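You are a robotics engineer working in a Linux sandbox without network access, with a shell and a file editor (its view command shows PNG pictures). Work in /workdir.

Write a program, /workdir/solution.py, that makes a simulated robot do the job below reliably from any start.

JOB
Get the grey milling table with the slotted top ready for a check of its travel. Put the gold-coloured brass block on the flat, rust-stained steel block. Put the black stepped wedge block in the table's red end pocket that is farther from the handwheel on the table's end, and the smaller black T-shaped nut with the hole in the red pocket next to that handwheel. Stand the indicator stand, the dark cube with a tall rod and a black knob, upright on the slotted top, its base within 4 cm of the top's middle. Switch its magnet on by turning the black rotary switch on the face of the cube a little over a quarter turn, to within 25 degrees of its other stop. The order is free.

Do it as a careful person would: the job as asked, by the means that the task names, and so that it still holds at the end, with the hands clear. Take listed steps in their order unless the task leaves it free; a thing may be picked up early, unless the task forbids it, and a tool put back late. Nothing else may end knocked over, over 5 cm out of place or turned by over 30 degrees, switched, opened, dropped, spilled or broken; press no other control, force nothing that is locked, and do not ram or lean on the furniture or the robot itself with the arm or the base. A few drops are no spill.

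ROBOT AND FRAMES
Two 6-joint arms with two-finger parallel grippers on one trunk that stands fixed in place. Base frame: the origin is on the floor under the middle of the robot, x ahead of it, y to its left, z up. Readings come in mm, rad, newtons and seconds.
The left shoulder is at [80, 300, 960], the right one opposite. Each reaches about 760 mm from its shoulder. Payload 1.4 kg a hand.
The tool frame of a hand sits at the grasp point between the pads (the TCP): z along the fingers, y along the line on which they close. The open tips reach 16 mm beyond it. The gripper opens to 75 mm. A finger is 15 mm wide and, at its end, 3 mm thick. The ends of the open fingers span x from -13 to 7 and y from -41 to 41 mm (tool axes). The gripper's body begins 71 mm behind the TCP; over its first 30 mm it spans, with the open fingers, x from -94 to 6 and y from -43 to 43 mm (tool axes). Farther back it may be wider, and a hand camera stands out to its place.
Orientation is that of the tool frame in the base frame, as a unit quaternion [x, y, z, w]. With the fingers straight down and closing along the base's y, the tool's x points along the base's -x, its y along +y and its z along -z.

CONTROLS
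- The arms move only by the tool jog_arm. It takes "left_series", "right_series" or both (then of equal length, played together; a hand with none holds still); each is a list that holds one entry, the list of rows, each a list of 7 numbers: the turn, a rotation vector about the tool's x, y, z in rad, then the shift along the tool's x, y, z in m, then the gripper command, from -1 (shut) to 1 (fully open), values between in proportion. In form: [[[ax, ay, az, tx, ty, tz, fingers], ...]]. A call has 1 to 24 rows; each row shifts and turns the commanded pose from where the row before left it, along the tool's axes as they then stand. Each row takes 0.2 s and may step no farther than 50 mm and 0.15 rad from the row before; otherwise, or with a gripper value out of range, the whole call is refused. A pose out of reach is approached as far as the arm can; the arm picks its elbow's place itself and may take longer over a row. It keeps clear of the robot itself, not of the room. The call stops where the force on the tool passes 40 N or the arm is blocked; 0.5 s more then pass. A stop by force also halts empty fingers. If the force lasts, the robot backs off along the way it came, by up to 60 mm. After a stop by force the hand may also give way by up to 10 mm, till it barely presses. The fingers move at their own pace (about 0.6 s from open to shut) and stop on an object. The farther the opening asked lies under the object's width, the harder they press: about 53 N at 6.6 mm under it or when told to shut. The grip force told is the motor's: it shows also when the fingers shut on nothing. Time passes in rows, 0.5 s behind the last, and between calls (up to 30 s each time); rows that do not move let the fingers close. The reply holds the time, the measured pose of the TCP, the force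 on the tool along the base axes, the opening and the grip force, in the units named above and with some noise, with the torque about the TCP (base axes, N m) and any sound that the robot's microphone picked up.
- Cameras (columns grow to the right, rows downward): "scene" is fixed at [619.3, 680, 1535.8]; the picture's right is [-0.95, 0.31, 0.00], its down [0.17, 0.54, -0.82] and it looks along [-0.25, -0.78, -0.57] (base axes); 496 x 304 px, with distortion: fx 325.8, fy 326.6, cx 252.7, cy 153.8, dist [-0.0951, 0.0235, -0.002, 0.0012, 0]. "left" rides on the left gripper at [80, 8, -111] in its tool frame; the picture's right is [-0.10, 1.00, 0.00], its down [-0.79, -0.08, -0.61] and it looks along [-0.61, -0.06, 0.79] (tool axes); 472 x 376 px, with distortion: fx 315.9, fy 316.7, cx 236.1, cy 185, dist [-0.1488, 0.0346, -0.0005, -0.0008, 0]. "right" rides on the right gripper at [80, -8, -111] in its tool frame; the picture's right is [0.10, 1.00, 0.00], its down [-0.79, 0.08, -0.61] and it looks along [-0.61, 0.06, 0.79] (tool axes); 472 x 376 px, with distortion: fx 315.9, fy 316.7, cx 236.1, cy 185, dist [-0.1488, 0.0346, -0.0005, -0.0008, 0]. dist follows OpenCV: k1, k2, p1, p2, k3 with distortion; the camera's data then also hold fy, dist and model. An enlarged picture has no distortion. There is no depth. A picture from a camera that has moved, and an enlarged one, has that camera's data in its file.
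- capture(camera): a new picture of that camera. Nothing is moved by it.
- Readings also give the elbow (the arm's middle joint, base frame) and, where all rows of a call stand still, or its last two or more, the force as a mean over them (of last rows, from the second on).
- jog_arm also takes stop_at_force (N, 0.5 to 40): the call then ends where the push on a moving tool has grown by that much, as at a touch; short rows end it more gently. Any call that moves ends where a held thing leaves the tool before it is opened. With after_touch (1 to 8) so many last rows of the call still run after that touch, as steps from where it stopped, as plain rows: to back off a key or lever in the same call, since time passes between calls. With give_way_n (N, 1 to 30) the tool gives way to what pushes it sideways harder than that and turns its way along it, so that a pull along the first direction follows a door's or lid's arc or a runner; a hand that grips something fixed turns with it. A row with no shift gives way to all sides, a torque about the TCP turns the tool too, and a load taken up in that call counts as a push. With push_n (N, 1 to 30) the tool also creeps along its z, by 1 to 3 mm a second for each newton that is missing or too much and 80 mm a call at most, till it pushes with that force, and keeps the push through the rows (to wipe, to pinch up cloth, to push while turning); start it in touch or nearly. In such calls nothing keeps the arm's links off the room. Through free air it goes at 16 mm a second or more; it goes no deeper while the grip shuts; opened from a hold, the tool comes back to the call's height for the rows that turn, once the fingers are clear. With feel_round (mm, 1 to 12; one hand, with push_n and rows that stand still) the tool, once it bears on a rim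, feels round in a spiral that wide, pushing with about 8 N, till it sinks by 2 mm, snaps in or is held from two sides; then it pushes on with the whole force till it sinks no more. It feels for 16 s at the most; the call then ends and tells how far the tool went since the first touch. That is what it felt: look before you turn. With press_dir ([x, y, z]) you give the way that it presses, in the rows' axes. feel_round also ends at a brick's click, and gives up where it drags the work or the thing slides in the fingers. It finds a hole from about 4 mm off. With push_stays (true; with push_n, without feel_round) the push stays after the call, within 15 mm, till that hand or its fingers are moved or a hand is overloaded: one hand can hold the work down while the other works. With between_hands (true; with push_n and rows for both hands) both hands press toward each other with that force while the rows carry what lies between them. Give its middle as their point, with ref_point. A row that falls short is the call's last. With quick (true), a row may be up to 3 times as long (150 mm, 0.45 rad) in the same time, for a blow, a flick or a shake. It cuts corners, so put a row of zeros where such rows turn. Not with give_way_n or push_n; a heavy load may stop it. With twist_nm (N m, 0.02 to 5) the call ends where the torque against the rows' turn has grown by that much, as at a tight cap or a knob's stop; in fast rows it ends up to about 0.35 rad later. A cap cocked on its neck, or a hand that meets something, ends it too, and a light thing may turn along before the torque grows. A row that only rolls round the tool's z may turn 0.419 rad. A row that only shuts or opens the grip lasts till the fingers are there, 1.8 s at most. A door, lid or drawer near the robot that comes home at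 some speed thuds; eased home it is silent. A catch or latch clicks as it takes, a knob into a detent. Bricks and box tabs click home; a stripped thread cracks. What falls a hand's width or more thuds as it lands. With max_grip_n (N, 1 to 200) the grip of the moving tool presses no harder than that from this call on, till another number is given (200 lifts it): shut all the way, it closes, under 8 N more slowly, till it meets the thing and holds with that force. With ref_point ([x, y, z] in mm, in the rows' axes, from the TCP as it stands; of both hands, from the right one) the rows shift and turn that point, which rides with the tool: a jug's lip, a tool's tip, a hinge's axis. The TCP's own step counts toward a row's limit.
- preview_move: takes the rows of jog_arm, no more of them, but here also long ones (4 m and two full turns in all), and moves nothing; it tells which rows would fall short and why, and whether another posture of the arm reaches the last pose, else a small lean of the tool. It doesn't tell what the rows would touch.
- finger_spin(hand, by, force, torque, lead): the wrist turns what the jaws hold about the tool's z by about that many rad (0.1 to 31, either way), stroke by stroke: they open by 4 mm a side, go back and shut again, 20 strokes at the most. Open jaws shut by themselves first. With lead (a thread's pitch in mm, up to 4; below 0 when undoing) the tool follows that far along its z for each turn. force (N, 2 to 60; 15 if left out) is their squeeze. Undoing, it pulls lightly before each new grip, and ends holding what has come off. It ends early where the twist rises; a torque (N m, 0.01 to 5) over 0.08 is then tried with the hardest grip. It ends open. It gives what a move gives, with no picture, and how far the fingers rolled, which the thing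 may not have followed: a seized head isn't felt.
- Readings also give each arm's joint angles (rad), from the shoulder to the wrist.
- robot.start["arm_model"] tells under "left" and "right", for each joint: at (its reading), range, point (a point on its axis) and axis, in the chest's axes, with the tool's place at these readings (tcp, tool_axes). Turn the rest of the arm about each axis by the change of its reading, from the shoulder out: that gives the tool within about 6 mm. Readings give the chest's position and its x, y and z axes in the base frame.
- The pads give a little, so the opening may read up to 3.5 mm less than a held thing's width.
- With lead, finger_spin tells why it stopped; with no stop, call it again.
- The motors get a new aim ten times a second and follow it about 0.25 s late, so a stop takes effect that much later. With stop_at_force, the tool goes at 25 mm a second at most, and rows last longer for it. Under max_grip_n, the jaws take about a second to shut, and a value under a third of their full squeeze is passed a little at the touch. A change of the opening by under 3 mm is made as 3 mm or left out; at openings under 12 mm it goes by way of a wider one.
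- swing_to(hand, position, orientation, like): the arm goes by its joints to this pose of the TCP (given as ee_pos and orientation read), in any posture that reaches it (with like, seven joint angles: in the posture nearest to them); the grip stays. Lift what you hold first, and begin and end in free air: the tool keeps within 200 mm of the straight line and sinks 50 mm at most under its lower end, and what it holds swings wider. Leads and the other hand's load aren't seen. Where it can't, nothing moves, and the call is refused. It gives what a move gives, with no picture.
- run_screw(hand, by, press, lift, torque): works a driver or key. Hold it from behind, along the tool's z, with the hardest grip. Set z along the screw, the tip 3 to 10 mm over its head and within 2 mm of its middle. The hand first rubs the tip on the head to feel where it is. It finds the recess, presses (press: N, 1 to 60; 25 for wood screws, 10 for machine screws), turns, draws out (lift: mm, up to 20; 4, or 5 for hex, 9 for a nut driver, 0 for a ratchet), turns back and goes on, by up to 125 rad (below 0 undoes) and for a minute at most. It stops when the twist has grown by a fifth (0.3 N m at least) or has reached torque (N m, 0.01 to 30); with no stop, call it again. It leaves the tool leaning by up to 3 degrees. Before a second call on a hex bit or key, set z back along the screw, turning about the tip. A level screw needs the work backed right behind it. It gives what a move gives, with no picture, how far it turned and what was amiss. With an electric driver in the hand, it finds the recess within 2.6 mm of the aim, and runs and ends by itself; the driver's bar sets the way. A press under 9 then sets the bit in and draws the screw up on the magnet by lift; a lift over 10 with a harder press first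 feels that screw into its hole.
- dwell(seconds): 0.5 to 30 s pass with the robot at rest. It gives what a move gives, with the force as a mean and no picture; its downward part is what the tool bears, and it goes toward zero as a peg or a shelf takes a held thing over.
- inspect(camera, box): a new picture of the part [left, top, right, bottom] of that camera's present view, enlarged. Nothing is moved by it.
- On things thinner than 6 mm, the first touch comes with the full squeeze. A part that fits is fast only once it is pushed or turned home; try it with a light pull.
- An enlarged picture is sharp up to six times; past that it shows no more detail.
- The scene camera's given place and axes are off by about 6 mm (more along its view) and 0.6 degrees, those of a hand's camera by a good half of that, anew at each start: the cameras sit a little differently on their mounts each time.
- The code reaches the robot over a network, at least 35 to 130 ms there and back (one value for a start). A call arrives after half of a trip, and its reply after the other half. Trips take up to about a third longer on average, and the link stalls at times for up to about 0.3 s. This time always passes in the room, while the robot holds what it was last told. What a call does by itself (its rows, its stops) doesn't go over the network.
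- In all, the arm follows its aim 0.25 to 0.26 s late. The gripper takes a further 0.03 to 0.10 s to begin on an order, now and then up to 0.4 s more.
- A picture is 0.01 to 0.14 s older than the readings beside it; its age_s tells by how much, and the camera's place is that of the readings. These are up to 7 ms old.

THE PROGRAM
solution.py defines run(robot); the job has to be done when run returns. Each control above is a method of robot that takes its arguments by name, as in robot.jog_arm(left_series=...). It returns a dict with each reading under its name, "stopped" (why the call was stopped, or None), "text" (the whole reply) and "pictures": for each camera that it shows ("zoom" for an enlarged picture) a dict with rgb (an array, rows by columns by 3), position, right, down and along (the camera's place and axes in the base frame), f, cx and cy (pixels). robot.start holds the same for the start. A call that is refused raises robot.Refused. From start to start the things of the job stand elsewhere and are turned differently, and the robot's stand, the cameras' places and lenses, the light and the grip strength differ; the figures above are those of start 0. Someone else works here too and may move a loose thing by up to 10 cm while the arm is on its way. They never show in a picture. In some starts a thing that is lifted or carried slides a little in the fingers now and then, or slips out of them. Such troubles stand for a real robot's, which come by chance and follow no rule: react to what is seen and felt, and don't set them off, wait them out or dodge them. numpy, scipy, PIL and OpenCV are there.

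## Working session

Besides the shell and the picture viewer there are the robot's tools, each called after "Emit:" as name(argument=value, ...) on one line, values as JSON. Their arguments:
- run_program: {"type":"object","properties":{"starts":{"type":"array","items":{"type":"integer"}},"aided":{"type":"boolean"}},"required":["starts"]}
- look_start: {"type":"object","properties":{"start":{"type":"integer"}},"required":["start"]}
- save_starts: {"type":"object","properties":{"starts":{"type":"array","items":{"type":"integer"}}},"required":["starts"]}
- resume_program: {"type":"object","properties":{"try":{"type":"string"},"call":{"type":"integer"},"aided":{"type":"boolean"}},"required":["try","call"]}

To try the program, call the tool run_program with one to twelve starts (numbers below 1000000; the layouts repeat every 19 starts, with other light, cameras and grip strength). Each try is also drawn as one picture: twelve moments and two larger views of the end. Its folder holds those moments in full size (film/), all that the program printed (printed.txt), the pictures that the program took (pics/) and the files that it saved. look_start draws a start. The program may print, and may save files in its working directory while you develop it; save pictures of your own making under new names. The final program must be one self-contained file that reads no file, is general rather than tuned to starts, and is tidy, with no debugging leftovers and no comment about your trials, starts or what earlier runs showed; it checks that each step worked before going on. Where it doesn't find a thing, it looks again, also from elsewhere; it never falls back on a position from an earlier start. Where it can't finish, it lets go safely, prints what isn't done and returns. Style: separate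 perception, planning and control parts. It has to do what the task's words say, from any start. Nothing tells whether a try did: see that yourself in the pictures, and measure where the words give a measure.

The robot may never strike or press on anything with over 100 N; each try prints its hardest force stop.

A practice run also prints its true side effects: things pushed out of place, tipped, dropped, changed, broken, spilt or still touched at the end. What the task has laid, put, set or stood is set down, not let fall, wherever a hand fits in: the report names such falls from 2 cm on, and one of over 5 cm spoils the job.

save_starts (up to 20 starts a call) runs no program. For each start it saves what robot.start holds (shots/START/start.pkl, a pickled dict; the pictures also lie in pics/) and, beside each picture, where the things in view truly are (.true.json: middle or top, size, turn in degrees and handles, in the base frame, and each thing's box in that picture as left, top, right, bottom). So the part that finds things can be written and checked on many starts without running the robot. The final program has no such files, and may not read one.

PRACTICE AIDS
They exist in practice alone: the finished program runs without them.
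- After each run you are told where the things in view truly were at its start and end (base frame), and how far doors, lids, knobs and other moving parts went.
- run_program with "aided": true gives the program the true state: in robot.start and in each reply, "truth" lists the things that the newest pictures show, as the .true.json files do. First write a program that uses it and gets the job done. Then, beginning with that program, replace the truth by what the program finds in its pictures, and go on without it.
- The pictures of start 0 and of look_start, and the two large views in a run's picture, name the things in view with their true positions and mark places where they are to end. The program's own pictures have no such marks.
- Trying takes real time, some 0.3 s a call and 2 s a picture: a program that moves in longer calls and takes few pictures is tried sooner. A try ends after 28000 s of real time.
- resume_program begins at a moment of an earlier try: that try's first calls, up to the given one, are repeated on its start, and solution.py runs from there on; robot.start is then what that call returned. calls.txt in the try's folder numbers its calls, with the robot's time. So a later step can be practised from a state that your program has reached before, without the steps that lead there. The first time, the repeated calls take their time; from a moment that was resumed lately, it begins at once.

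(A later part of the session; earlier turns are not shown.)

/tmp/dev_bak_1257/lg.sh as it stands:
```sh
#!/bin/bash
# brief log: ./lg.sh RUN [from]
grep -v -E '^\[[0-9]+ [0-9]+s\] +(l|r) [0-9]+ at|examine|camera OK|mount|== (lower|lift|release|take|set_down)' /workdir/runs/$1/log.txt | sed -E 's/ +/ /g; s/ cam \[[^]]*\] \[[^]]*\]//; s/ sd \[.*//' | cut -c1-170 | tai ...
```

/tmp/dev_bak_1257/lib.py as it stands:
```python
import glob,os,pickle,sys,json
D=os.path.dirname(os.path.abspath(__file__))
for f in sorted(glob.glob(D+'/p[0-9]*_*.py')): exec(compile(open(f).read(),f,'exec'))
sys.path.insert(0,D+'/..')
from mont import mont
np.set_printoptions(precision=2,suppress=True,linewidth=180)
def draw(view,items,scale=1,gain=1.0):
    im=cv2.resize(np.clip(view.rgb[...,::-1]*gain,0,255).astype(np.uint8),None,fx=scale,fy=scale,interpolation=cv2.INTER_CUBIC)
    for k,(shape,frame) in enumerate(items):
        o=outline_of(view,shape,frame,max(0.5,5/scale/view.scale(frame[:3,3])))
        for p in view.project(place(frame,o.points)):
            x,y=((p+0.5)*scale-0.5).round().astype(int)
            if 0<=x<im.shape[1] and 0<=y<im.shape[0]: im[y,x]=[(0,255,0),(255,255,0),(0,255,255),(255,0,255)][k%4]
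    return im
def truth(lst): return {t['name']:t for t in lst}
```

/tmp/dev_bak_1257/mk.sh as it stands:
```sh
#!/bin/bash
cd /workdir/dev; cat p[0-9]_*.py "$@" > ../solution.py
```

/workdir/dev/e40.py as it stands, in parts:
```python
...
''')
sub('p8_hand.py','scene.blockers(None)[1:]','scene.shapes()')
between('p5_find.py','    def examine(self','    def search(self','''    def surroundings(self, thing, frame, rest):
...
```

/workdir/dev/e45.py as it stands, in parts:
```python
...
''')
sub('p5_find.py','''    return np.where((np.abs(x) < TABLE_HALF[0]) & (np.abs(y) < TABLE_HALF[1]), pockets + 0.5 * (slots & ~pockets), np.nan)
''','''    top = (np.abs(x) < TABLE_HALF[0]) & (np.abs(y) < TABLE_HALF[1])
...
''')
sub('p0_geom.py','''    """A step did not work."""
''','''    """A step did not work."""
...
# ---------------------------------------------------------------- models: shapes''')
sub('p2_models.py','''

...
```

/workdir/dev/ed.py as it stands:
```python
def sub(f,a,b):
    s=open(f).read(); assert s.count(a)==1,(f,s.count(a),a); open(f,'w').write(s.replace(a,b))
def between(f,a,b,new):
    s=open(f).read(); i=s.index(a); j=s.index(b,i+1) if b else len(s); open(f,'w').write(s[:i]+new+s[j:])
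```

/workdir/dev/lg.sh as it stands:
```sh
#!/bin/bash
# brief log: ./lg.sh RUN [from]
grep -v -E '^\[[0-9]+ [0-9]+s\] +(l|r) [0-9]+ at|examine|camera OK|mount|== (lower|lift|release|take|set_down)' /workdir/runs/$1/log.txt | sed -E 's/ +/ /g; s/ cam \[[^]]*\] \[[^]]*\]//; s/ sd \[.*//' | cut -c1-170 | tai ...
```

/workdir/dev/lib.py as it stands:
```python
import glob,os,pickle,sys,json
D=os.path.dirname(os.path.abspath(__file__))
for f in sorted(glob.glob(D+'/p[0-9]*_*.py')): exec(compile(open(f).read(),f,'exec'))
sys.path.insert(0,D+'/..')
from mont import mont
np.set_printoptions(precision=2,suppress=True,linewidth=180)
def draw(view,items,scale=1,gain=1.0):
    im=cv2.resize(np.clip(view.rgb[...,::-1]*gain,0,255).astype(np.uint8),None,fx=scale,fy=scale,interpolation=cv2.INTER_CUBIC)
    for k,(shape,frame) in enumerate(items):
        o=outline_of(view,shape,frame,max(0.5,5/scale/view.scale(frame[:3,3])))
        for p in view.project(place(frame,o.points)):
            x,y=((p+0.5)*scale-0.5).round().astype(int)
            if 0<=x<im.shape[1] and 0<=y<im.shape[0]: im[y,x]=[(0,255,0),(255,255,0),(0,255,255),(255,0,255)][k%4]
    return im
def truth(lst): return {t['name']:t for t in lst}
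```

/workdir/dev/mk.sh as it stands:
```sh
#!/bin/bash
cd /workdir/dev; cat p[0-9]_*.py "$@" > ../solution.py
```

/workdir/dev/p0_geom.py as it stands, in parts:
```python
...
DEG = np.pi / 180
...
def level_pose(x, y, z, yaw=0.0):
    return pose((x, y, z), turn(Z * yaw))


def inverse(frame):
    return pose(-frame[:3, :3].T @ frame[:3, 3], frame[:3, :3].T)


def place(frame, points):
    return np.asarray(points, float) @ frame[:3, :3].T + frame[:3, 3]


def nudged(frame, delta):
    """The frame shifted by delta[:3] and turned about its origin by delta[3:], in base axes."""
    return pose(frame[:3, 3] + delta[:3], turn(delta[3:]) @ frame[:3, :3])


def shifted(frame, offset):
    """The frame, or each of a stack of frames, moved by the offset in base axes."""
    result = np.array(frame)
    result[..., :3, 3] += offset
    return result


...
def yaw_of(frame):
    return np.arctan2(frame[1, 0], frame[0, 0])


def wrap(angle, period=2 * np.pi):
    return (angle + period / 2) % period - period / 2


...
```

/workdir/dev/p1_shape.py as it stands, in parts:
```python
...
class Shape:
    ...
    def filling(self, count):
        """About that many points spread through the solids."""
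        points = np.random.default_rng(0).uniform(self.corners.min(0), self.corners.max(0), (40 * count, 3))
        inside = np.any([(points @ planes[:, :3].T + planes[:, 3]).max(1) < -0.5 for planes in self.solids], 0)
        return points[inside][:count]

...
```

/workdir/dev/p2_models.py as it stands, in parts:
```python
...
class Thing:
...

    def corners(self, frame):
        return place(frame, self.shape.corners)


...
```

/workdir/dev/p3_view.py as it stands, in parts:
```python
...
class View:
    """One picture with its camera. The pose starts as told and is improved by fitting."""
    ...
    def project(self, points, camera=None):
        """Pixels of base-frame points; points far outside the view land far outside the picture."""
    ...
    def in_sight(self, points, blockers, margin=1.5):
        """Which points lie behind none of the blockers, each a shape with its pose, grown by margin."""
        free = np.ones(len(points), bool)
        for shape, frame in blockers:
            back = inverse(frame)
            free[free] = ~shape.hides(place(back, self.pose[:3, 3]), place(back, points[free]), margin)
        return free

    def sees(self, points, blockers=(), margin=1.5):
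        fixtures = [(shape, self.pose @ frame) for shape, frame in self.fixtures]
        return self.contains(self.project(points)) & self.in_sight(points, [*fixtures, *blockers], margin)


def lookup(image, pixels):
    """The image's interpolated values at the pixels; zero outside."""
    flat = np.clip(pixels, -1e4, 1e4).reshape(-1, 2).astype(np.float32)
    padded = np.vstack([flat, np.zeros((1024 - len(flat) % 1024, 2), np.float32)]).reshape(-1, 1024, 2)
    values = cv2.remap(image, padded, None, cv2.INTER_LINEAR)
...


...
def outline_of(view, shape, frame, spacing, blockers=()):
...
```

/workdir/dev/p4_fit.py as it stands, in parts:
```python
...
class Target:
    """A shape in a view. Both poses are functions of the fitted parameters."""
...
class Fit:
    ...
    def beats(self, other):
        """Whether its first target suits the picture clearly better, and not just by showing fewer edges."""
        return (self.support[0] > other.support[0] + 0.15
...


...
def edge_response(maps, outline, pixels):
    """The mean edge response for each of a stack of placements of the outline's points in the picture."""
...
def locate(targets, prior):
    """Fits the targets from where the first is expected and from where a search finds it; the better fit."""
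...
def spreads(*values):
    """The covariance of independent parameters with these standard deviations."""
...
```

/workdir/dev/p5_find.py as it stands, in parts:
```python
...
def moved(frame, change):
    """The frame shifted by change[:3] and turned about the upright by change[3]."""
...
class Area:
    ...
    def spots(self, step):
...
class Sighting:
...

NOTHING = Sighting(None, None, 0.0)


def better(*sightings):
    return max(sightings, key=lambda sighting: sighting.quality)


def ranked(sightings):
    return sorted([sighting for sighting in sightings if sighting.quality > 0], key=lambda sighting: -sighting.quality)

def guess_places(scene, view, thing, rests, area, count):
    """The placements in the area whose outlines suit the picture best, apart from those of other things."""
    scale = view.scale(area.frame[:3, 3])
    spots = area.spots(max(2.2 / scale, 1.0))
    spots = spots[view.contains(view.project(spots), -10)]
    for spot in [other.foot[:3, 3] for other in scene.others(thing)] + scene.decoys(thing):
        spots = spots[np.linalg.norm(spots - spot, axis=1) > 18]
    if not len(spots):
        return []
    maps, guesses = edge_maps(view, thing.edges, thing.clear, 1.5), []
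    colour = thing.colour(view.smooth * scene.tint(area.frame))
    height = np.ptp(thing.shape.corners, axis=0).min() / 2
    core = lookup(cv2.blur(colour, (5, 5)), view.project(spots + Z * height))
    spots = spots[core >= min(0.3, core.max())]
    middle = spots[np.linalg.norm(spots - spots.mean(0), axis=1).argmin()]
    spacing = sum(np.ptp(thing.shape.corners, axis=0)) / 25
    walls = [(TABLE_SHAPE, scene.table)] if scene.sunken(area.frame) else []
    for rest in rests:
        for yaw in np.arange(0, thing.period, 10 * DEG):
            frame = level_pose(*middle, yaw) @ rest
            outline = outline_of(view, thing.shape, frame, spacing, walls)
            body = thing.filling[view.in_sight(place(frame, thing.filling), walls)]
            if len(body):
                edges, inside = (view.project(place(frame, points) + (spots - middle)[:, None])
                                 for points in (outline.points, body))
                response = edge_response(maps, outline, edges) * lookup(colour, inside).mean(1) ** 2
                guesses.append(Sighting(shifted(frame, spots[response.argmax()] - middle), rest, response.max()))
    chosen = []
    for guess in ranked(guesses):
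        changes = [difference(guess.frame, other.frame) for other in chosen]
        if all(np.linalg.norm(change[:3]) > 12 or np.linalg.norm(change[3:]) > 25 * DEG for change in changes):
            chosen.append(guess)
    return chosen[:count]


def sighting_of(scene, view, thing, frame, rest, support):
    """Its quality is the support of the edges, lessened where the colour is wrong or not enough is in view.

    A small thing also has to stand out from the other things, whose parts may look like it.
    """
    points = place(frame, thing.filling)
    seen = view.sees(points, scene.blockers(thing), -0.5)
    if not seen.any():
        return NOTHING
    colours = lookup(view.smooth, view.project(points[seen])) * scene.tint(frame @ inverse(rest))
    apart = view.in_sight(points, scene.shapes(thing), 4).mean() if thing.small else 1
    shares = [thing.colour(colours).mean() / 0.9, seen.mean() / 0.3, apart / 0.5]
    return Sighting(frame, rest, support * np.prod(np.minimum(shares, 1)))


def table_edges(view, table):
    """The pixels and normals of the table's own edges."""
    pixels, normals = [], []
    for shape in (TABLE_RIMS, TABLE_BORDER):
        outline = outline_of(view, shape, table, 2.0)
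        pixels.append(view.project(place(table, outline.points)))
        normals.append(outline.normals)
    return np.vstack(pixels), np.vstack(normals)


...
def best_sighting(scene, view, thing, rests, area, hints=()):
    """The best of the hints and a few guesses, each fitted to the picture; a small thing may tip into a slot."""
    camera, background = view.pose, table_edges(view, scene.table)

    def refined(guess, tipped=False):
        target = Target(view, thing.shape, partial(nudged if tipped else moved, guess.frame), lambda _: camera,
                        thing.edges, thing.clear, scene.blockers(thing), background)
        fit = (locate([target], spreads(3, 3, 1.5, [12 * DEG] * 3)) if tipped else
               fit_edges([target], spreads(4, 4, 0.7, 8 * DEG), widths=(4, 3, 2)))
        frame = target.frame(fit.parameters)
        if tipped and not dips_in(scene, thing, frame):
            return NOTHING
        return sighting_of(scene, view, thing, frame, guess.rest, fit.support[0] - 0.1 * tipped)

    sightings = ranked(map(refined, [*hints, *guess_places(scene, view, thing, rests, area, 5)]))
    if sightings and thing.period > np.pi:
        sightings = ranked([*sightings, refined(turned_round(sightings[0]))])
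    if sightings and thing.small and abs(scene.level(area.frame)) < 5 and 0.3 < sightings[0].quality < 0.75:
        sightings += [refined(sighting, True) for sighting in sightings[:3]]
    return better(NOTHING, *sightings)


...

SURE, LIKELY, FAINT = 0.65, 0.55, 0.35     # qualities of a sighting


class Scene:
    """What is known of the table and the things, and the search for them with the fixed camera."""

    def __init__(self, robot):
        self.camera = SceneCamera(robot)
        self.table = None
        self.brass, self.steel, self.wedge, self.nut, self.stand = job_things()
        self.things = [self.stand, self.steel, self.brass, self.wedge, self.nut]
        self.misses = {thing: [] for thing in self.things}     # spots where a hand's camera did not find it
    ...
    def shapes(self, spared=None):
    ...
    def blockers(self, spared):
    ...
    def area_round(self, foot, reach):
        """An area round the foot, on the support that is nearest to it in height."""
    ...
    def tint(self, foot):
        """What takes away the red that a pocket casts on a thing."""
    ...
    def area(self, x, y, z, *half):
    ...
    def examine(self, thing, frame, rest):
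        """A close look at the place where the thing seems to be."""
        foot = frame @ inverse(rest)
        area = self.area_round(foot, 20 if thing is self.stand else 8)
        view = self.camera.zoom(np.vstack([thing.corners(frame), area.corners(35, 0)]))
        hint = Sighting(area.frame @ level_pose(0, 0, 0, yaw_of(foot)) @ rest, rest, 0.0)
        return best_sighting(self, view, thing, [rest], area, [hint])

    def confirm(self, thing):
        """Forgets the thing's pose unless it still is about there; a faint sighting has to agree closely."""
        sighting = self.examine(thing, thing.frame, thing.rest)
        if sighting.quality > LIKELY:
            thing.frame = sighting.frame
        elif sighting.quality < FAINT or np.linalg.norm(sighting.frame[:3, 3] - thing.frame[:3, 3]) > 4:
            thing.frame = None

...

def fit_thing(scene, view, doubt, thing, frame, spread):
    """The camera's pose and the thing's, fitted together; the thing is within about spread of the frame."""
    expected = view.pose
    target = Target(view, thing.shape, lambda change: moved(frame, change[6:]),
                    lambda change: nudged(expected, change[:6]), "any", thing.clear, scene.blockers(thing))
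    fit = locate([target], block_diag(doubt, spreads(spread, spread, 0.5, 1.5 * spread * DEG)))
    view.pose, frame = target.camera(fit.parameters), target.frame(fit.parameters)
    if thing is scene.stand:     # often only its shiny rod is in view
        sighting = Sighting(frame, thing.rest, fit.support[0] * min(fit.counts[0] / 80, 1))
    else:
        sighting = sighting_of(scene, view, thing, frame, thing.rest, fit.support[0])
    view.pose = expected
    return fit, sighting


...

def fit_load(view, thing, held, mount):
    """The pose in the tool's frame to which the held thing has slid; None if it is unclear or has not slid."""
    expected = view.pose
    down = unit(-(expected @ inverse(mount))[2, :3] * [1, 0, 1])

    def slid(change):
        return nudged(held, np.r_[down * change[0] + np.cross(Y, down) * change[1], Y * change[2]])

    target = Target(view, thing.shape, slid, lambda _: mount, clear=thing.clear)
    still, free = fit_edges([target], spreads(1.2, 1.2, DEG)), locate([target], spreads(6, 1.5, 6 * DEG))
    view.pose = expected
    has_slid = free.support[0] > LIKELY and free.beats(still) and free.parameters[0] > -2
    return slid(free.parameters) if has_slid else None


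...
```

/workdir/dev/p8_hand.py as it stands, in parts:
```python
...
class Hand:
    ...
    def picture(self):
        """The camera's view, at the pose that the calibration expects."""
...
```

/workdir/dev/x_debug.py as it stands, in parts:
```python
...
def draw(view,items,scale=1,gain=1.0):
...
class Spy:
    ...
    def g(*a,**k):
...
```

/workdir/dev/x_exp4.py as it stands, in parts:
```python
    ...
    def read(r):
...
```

```bash
cd /workdir/dev; cat u34.py | head -20; ls ../runs/023_start114/z0[34]*; cat > u42.py <<'E'
from lib import *
def scene_at(run,state):
    sc=Scene(None); t=pickle.load(open(f'../runs/{run}/table.pkl','rb')); sc.table=t['table']
    for th,s in zip(sc.things,state):
        if s: th.frame=sc.table@level_pose(*s[:3],0)@level_pose(0,0,0,s[3]*DEG-yaw_of(sc.table)); th.rest=np.eye(4)
    return sc
def load(run,n):
    d=pickle.load(open(f'../runs/{run}/{n}.pkl','rb')); v=View(d['pic']); v.pose=d['pose']; return v,d
def show(sc,s): return '%.2f %s %.0f'%(s.quality,place(inverse(sc.table),s.frame[:3,3]).round(),yaw_of(s.frame@inverse(s.rest))/DEG) if s.frame is not None else '-'
if __name__=='__main__':
  run='023_start114'; sc=scene_at(run,[(22,355,-97,-89),(-99,294,-97,90),(-29,95,0,91),(-28,-6,0,-87),None]); nut=sc.nut; ims=[]
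  for n,xy in (('d045_cam',(-56,-149)),('d047_thing',(-56,-149)),('d049_thing',(-56,-149)),('d063_thing',(-19,-131)),('d065_thing',(-19,-131)),('d081_thing',(-19,-131)),('z036',(-56,-149)),('z071',(-19,-131))):
    v,d=load(run,n); cam=v.pose; out=[]
    for rest in nut.rests:
        v.pose=cam; s=best_sighting(sc,v,nut,[rest],sc.area(*xy,0,15,15)); out.append(show(sc,s))
    print(n,out)
    c=v.project(place(sc.table,(*xy,7))).astype(int); ims.append(cv2.resize(np.pad(v.rgb[...,::-1],((50,50),(50,50),(0,0)))[c[1]:c[1]+100,c[0]:c[0]+100],None,fx=2,fy=2,interpolation=cv2.INTER_CUBIC))
  cv2.imwrite('../v/a.png',np.hstack([i for i in ims if i.shape==(200,200,3)][-4:]))
E
python u42.py
```

```text
from lib import *
import time,re
def scene_at(run,state):
    tb=pickle.load(open(f'../runs/{run}/table.pkl','rb')); sc=Scene(None); sc.table=tb['table']
    for t,s in zip(sc.things,state):
        t.rest=np.eye(4)
        if s: t.frame=level_pose(*place(sc.table,s[:3]),s[3]*DEG)
    return sc
def ex(sc,run,n,thing,at):
    d=pickle.load(open(f'../runs/{run}/z{n:03d}.pkl','rb')); v=View(d['pic']); v.pose=d['pose']; t=time.time()
    F=level_pose(*place(sc.table,at[:3]),at[3]*DEG); area,hint=sc.surroundings(thing,F,np.eye(4)); out=[]
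    for hints in ([hint],[]):
        s=best_sighting(sc,v,thing,[np.eye(4)],area,hints)
        out.append('none' if s.frame is None else '%.2f %s %.0f'%(s.quality,place(inverse(sc.table),s.frame[:3,3]),yaw_of(s.frame)/DEG))
    print(run,n,thing.name,at,*out,'%.1fs'%(time.time()-t),'seen %.2f'%v.sees(place(F,thing.filling),sc.blockers(thing),0).mean())
if __name__=='__main__':
    r='019_start24'; sc=scene_at(r,[(2,-4,0,-79),(-111,277,-97,-5),(-110,278,-77,175),None,(2,-196,-16,0)])
    ex(sc,r,133,sc.wedge,(-48,192,-16,1)); ex(sc,r,141,sc.wedge,(26,-107,0,-169)); ex(sc,r,148,sc.wedge,(30,-110,0,-79)); ex(sc,r,164,sc.wedge,(33,-128,0,-79)); ex(sc,r,134,sc.nut,(2,-196,-16,0)); ex(sc,r,131,sc.steel,(-111,277,-97,-5))
    r='019_start27'; sc=scene_at(r,[(3,-13,0,-107),(-88,376,-97,146),(-89,377,-77,145),None,(1,-198,-16,178)])
    ex(sc,r,132,sc.wedge,(-25,192,-16,-1)); ex(sc,r,133,sc.nut,(1,-198,-16,178)); ex(sc,r,148,sc.wedge,(-47,184,0,178)); ex(sc,r,147,sc.wedge,(-60,-200,-16,156))
../runs/023_start114/z030.pkl
../runs/023_start114/z031.pkl
../runs/023_start114/z032.pkl
../runs/023_start114/z033.pkl
../runs/023_start114/z034.pkl
../runs/023_start114/z035.pkl
../runs/023_start114/z036.pkl
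../runs/023_start114/z037.pkl
../runs/023_start114/z038.pkl
../runs/023_start114/z039.pkl
../runs/023_start114/z040.pkl
../runs/023_start114/z041.pkl
../runs/023_start114/z042.pkl
../runs/023_start114/z043.pkl
d045_cam ['0.69 [ -53. -148.    0.] 91', '0.75 [ -56. -149.   14.] 92', '0.43 [ -60. -150.   11.] 169']
d047_thing ['0.78 [ -53. -148.   -0.] 91', '0.80 [ -56. -148.   14.] 91', '0.48 [ -59. -150.   11.] 177']
d049_thing ['0.72 [ -53. -148.   -0.] 91', '0.81 [ -56. -148.   14.] 91', '0.50 [ -72. -153.   11.] 49']
d063_thing ['0.83 [ -18. -133.    0.] 60', '0.72 [ -22. -130.   14.] 60', '0.45 [ -35. -129.   11.] 20']
d065_thing ['0.86 [ -18. -134.    0.] 59', '0.51 [ -22. -142.   14.] 59', '0.60 [ -24. -145.   11.] 68']
d081_thing ['0.81 [ -18. -134.    0.] 59', '0.58 [ -23. -141.   14.] 59', '0.58 [ -26. -145.   11.] 55']
z036 ['0.67 [ -47. -146.   -0.] 89', '0.49 [ -49. -144.   14.] 121', '0.47 [ -34. -140.   11.] 151']
z071 ['0.84 [ -17. -133.    0.] 60', '0.58 [ -19. -131.   14.] 53', '0.45 [ -19. -134.   11.] 69']
```

```bash
cd /workdir/dev; cat > e46.py <<'E'
from ed import *
f='p5_find.py'
sub(f,'''NOTHING = Sighting(None, None, 0.0)


def better(*sightings):
    return max(sightings, key=lambda sighting: sighting.quality)
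''','''NOTHING = Sighting(None, None, 0.0)
SURE, LIKELY, FAINT = 0.65, 0.55, 0.35     # qualities of a sighting


def better(*sightings):
    """The best one. Things seldom tip over, so a sure sighting of an upright thing counts for more."""
    return max(sightings, key=lambda one: one.quality + 0.15 * (one.quality > SURE and is_upright(one.rest)))
''')
sub(f,'''SURE, LIKELY, FAINT = 0.65, 0.55, 0.35     # qualities of a sighting


class Scene:''','''class Scene:''')
sub(f,'def guess_places(scene, view, thing, rests, area, count):','def guess_places(scene, view, thing, rest, area, count):')
between(f,'    for rest in rests:\n        for yaw in np.arange(0, thing.period','    chosen = []','''    for yaw in np.arange(0, thing.period, 10 * DEG):
        frame = level_pose(*middle, yaw) @ rest
        outline = outline_of(view, thing.shape, frame, spacing, walls)
        body = thing.filling[view.in_sight(place(frame, thing.filling), walls)]
        if len(body):
            edges, inside = (view.project(place(frame, points) + (spots - middle)[:, None])
                             for points in (outline.points, body))
            response = edge_response(maps, outline, edges) * lookup(colour, inside).mean(1) ** 2
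            guesses.append(Sighting(shifted(frame, spots[response.argmax()] - middle), rest, response.max()))
''')
between(f,'def sighting_of(','def table_edges','''def sighting_of(scene, view, thing, frame, rest, support):
    """Its quality is the support of the edges, lessened where the colour is wrong or not enough is in view."""
    points = place(frame, thing.filling)
    seen = view.sees(points, scene.blockers(thing), -0.5)
    if not seen.any():
        return NOTHING
    colours = lookup(view.smooth, view.project(points[seen])) * scene.tint(frame @ inverse(rest))
    return Sighting(frame, rest, support * min(thing.colour(colours).mean() / 0.9, 1) * min(seen.mean() / 0.3, 1))


''')
sub(f,'''    """The best of the hints and a few guesses, each fitted to the picture; a small thing may tip into a slot."""
''','''    """The best of the hints and a few guesses, each fitted to the picture.

    A small thing may tip into a slot, and it has to stand out from the other things, whose parts may look like it.
    """
''')
sub(f,'''        return sighting_of(scene, view, thing, frame, guess.rest, fit.support[0] - 0.1 * tipped)

    sightings = ranked(map(refined, [*hints, *guess_places(scene, view, thing, rests, area, 5)]))
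''','''        apart = view.in_sight(place(frame, thing.filling), scene.shapes(thing), 4).mean() if thing.small else 1
        return sighting_of(scene, view, thing, frame, guess.rest, (fit.support[0] - 0.1 * tipped) * min(2 * apart, 1))

    guesses = [guess for rest in rests for guess in guess_places(scene, view, thing, rest, area, 5)]
    sightings = ranked(map(refined, [*hints, *guesses]))
''')
sub(f,'return best_sighting(self, view, thing, [rest], area, [hint])','return best_sighting(self, view, thing, thing.upright_or(rest), area, [hint])')
sub(f,'''        if sighting.quality > LIKELY:
            thing.frame = sighting.frame
''','''        if sighting.quality > LIKELY:
            thing.frame, thing.rest = sighting.frame, sighting.rest
''')
between(f,'def fit_thing(','def fit_load(','''def fit_thing(scene, view, doubt, thing, guess, spread):
    """The camera's pose and the thing's, fitted together; the thing is within about spread of the guess."""
    expected = view.pose
    target = Target(view, thing.shape, lambda change: moved(guess.frame, change[6:]),
                    lambda change: nudged(expected, change[:6]), "any", thing.clear, scene.blockers(thing))
    fit = locate([target], block_diag(doubt, spreads(spread, spread, 0.5, 1.5 * spread * DEG)))
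    view.pose, frame = target.camera(fit.parameters), target.frame(fit.parameters)
    if thing is scene.stand:     # often only its shiny rod is in view
        sighting = Sighting(frame, guess.rest, fit.support[0] * min(fit.counts[0] / 80, 1))
    else:
        sighting = sighting_of(scene, view, thing, frame, guess.rest, fit.support[0])
    view.pose = expected
    return fit, sighting


def find_again(scene, view, doubt, thing):
    """Like fit_thing; the thing is taken to have moved only where that suits the picture clearly better.

    From near by the stand shows too little of itself to be searched for anew.
    """
    known = Sighting(thing.frame, thing.rest, 0.0)
    fit, sighting = fit_thing(scene, view, doubt, thing, known, 1.0)
    if sighting.quality < (LIKELY if thing is scene.stand else 0.8):
        loose_fit, loose = fit_thing(scene, view, doubt, thing, known, 3.0)
        if loose.quality > sighting.quality + 0.05:
            fit, sighting = loose_fit, loose
    if sighting.quality < 0.8 and thing is not scene.stand:
        nearby = best_sighting(scene, view, thing, thing.upright_or(thing.rest), scene.area_round(thing.foot, 25))
        if nearby.quality > LIKELY:
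            other_fit, other = fit_thing(scene, view, doubt, thing, nearby, 3.0)
            if other.quality > sighting.quality and (sighting.quality < LIKELY or other_fit.beats(fit)):
                fit, sighting = other_fit, other
    return fit, sighting


''')
sub('p8_hand.py','''        thing.frame = sighting.frame
        return view''','''        thing.frame, thing.rest = sighting.frame, sighting.rest
        return view''')
sub('p2_models.py','''    def corners(self, frame):
''','''    def upright_or(self, rest):
        return [rest] if is_upright(rest) else [self.rests[0], rest]

    def corners(self, frame):
''')
sub('p0_geom.py','''def wrap(angle''','''def is_upright(frame):
    return frame[2, 2] > 0.9


def wrap(angle''')
E
PYTHONPATH=. python e46.py; cat > u43.py <<'E'
from u42 import *
run='023_start114'; sc=scene_at(run,[(22,355,-97,-89),(-99,294,-97,90),(-29,95,0,91),(-28,-6,0,-87),None]); nut=sc.nut
v,d=load(run,'d045_cam'); print(show(sc,best_sighting(sc,v,nut,nut.rests,sc.area(0,-150,0,85,75))))
for n in ('d047','d049','d063','d065','d081'):
    v,d=load(run,n+'_thing'); v.pose=d['expected']; nut.frame,nut.rest=d['frame'],nut.rests[1]
    print(n,show(sc,find_again(sc,v,d['doubt'],nut)[1]))
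nut.frame=None
for n in ('z035','z036','z037'):
    v,d=load(run,n); print(n,place(inverse(sc.table),d['points']).mean(0))
v,d=load(run,'z035'); ar=sc.area(0,-150,0,85,75)
for n in ('z035','z036','z037'):
  v,d=load(run,n); print([show(sc,g) for g in guess_places(sc,v,nut,nut.rests[0],ar,8)])
run='023_start117'; sc=scene_at(run,[(34,277,-97,-146),(-100,400,-97,86),(-31,146,0,12),None,(1,-197,-16,0)]); t=sc.wedge
for n in ('d067','d080','d093'):
    v,d=load(run,n+'_thing'); v.pose=d['expected']; t.frame,t.rest=d['frame'],t.rests[0]
    print(n,show(sc,find_again(sc,v,d['doubt'],t)[1]))
E
python u43.py
```

```text
0.69 [ -53. -148.    0.] 91
d047 0.74 [ -56. -148.   14.] 92
d049 0.82 [ -56. -148.   14.] 92
d063 0.86 [ -18. -133.   -0.] 59
d065 0.86 [ -18. -134.    0.] 59
d081 0.81 [ -18. -134.    0.] 59
z035 [   0. -150.   15.]
z036 [ 0.  0. 15.]
z037 [  -0. -196.   -1.]
['0.30 [  35. -224.    0.] 0', '0.29 [  36. -224.    0.] 170', '0.29 [  21. -157.    0.] 10', '0.29 [  67. -152.    0.] 90', '0.26 [ -41. -136.    0.] 100', '0.25 [  28. -224.    0.] 80', '0.25 [  36. -157.    0.] 160', '0.24 [ -45. -148.    0.] 30']
['0.31 [  36. -158.    0.] 0', '0.31 [ -48. -146.    0.] 90', '0.30 [  36. -224.    0.] 170', '0.28 [ -46. -148.    0.] 30', '0.26 [  22. -158.    0.] 20', '0.25 [ -46. -146.    0.] 60', '0.25 [  36. -156.    0.] 160', '0.25 [  34. -226.    0.] 140']
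['0.28 [  67. -152.    0.] 90', '0.27 [  36. -157.    0.] 0', '0.26 [  36. -223.    0.] 170', '0.26 [  71. -156.    0.] 10', '0.25 [ -48. -144.    0.] 80', '0.22 [ -45. -148.    0.] 30', '0.22 [  21. -157.    0.] 20', '0.22 [  37. -157.    0.] 160']
d067 0.83 [38. 94. -0.] -103
d080 0.85 [38. 94. -0.] -103
d093 0.82 [38. 94. -0.] -103
```

```bash
cd /workdir/dev; cat > u44.py <<'E'
from u42 import *
run='023_start114'; sc=scene_at(run,[(22,355,-97,-89),(-99,294,-97,90),(-29,95,0,91),(-28,-6,0,-87),None]); nut=sc.nut
v,d=load(run,'z035'); ar=sc.area(0,-150,0,85,75)
gs=guess_places(sc,v,nut,nut.rests[0],ar,8)
a=draw(v,[(nut.shape,g.frame) for g in gs[:5]],1); cv2.imwrite('../v/a.png',np.vstack([a,v.rgb[...,::-1]]))
print(v.size)
E
python u44.py
```

```text
[496 305]
```

View /workdir/v/a.png

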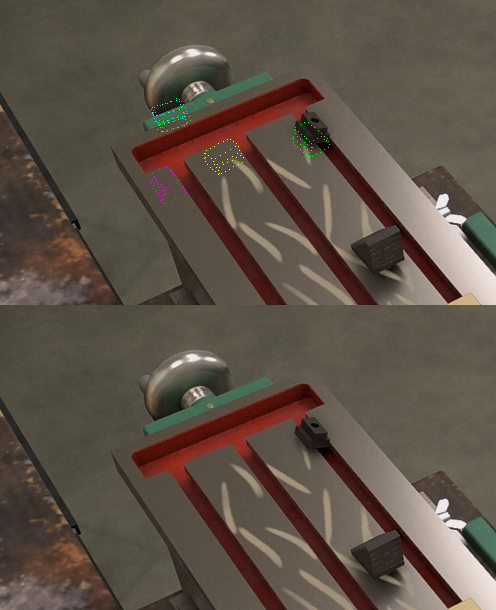

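```bash
cd /workdir/dev; ./lg.sh 023_start118 | sed -n '1,40p' | cut -c1-150
```

```text
[7 30s] table [ 486.3 -222.4 973.8] 0.2
[23 177s] survey [('indic', (-25, 346, -97, -101)), ('steel', (-127, 277, -97, -6)), ('brass', (-49, 121, 0, 86)), ('wedge', (27, 22, 0, 121)), ('T-nu
[23 179s] plan T-nut right cost 5.1 width 11.6 low 8 skew 0 tilt 35 head -38 to [ -0. -196. -16.] -180 goal
[23 179s] == calibrate
[27 199s] plan T-nut right cost 5.0 width 11.6 low 8 skew 0 tilt 35 head -38 to [ -0. -196. -16.] -180 goal
[29 209s] thing T-nut 0.80 (0.80) 72 moved [-0.5 0.6 -0.3] [0. 0. 0.3] 
[34 220s] thing T-nut 0.87 (0.87) 85 moved [-0.4 -0.4 -0. ] [ 0. 0. -0.1] 
[40 240s] load 0.84 79 [-1. -0.2 2.2] 
[46 258s] thing T-nut 0.87 (0.87) 71 moved [ 1.3 -1.4 0.5] [0. 0. 0.4] 
[46 260s] plan wedge block right cost 7.5 width 17 low 16 skew 0 tilt 39 head 20 to [ -0. 192. -16.] 170 goal
[48 270s] thing wedge block 0.02 (0.14) 120 moved [-0. -0.5 -0.1] [ 0. 0. -0.2] 
[48 270s] FAILURE Failure the wedge block is not where it was
[61 316s] survey [('indic', (-25, 346, -97, -102)), ('steel', (-127, 277, -97, -6)), ('brass', (-49, 121, 0, 86)), ('wedge', (-46, 41, 0, 83)), ('T-nu
[61 317s] plan wedge block right cost 5.7 width 25 low 2.5 skew 0 tilt 35 head 67 to [ -0. 192. -16.] 0 goal
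[63 334s] thing wedge block 0.85 (0.85) 90 moved [ 2. 11.6 -1. ] [ 15.9 -10.1 8.8] 
[63 334s] FAILURE Moved the wedge block has moved
[63 335s] plan wedge block right cost 6.6 width 25 low 17.5 skew 0 tilt 52 head 75 to [ -0. 192. -16.] 0 goal
[65 347s] thing wedge block 0.87 (0.87) 59 moved [ -2.3 -10.1 -0.3] [-14.3 -0.6 5.9] 
[65 347s] FAILURE Moved the wedge block has moved
[65 348s] plan wedge block right cost 6.3 width 25 low 2.5 skew 0 tilt 29 head 83 to [ -0. 192. -16.] 0 goal
[67 358s] thing wedge block 0.84 (0.84) 68 moved [0.9 2.9 0.1] [-0. 0. -4.8] 
[70 366s] thing wedge block 0.89 (0.89) 74 moved [ 0.1 -0. 0.2] [ 0. -0. -0.3] 
[77 402s] load 0.82 56 [-0.6 1.2 1. ] 
[84 428s] thing wedge block 0.87 (0.87) 56 moved [-2.2 1.5 -0.6] [ 0. 0. -0.4] 
[84 430s] plan brass block right cost 4.4 width 25 low 2.5 skew 0 tilt 20 head -32 to [-127.2 277.1 -77. ] 99 goal
[86 437s] thing brass block 0.66 (0.66) 81 moved [-0.3 -0.2 -0. ] [ 0. 0. -0.1] 
[88 445s] thing brass block 0.71 (0.71) 99 moved [-0.3 -0. -0. ] [0. 0. 0.1] 
[95 468s] load 0.77 79 [ 1.1 -0.5 -0.6] 
[95 468s] camera NO 0.00 0 [-0.1 -0. -0.3] [ 0. 0. -0.]
[95 469s] thing steel block 0.73 (0.73) 156 moved [-0.3 1. 0. ] [0. 0. 0.1] 
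[102 490s] camera NO 0.89 9 [-0.2 -0.1 -0.5] [ 0.1 0.1 -0. ]
[102 491s] thing brass block 0.85 (0.85) 81 moved [-0.2 0.7 -0.1] [ 0. 0. -0.] 
[102 493s] plan indicator stand right cost 4.6 width 12 low 2.5 skew 0 tilt 75 head 12 to [-0. -4. 0.] -100 goal
[104 504s] camera NO 0.00 0 [0. 0. 0.] [0. 0. 0.]
[104 505s] thing indicator stand 0.84 (0.84) 107 moved [ 0.3 -0.2 0.1] [ 0. 0. -0.4] 
[107 511s] camera NO 0.00 0 [0. 0. 0.] [0. 0. 0.]
[107 512s] thing indicator stand 0.87 (0.87) 118 moved [-0.8 0.6 0. ] [ 0. 0. -0.] 
[110 518s] == heave
[119 595s] survey [('indic', (10, -10, 0, -100)), ('steel', (-128, 277, -97, -6)), ('brass', (-129, 279, -77, 100)), ('wedge', (-3, 194, -16, 1)), ('T
[119 595s] == turn_switch
```

```bash
cd /workdir/dev; ./mk.sh x_debug.py; python -c "import ast;ast.parse(open('../solution.py').read())"
```

```text
(no output)
```

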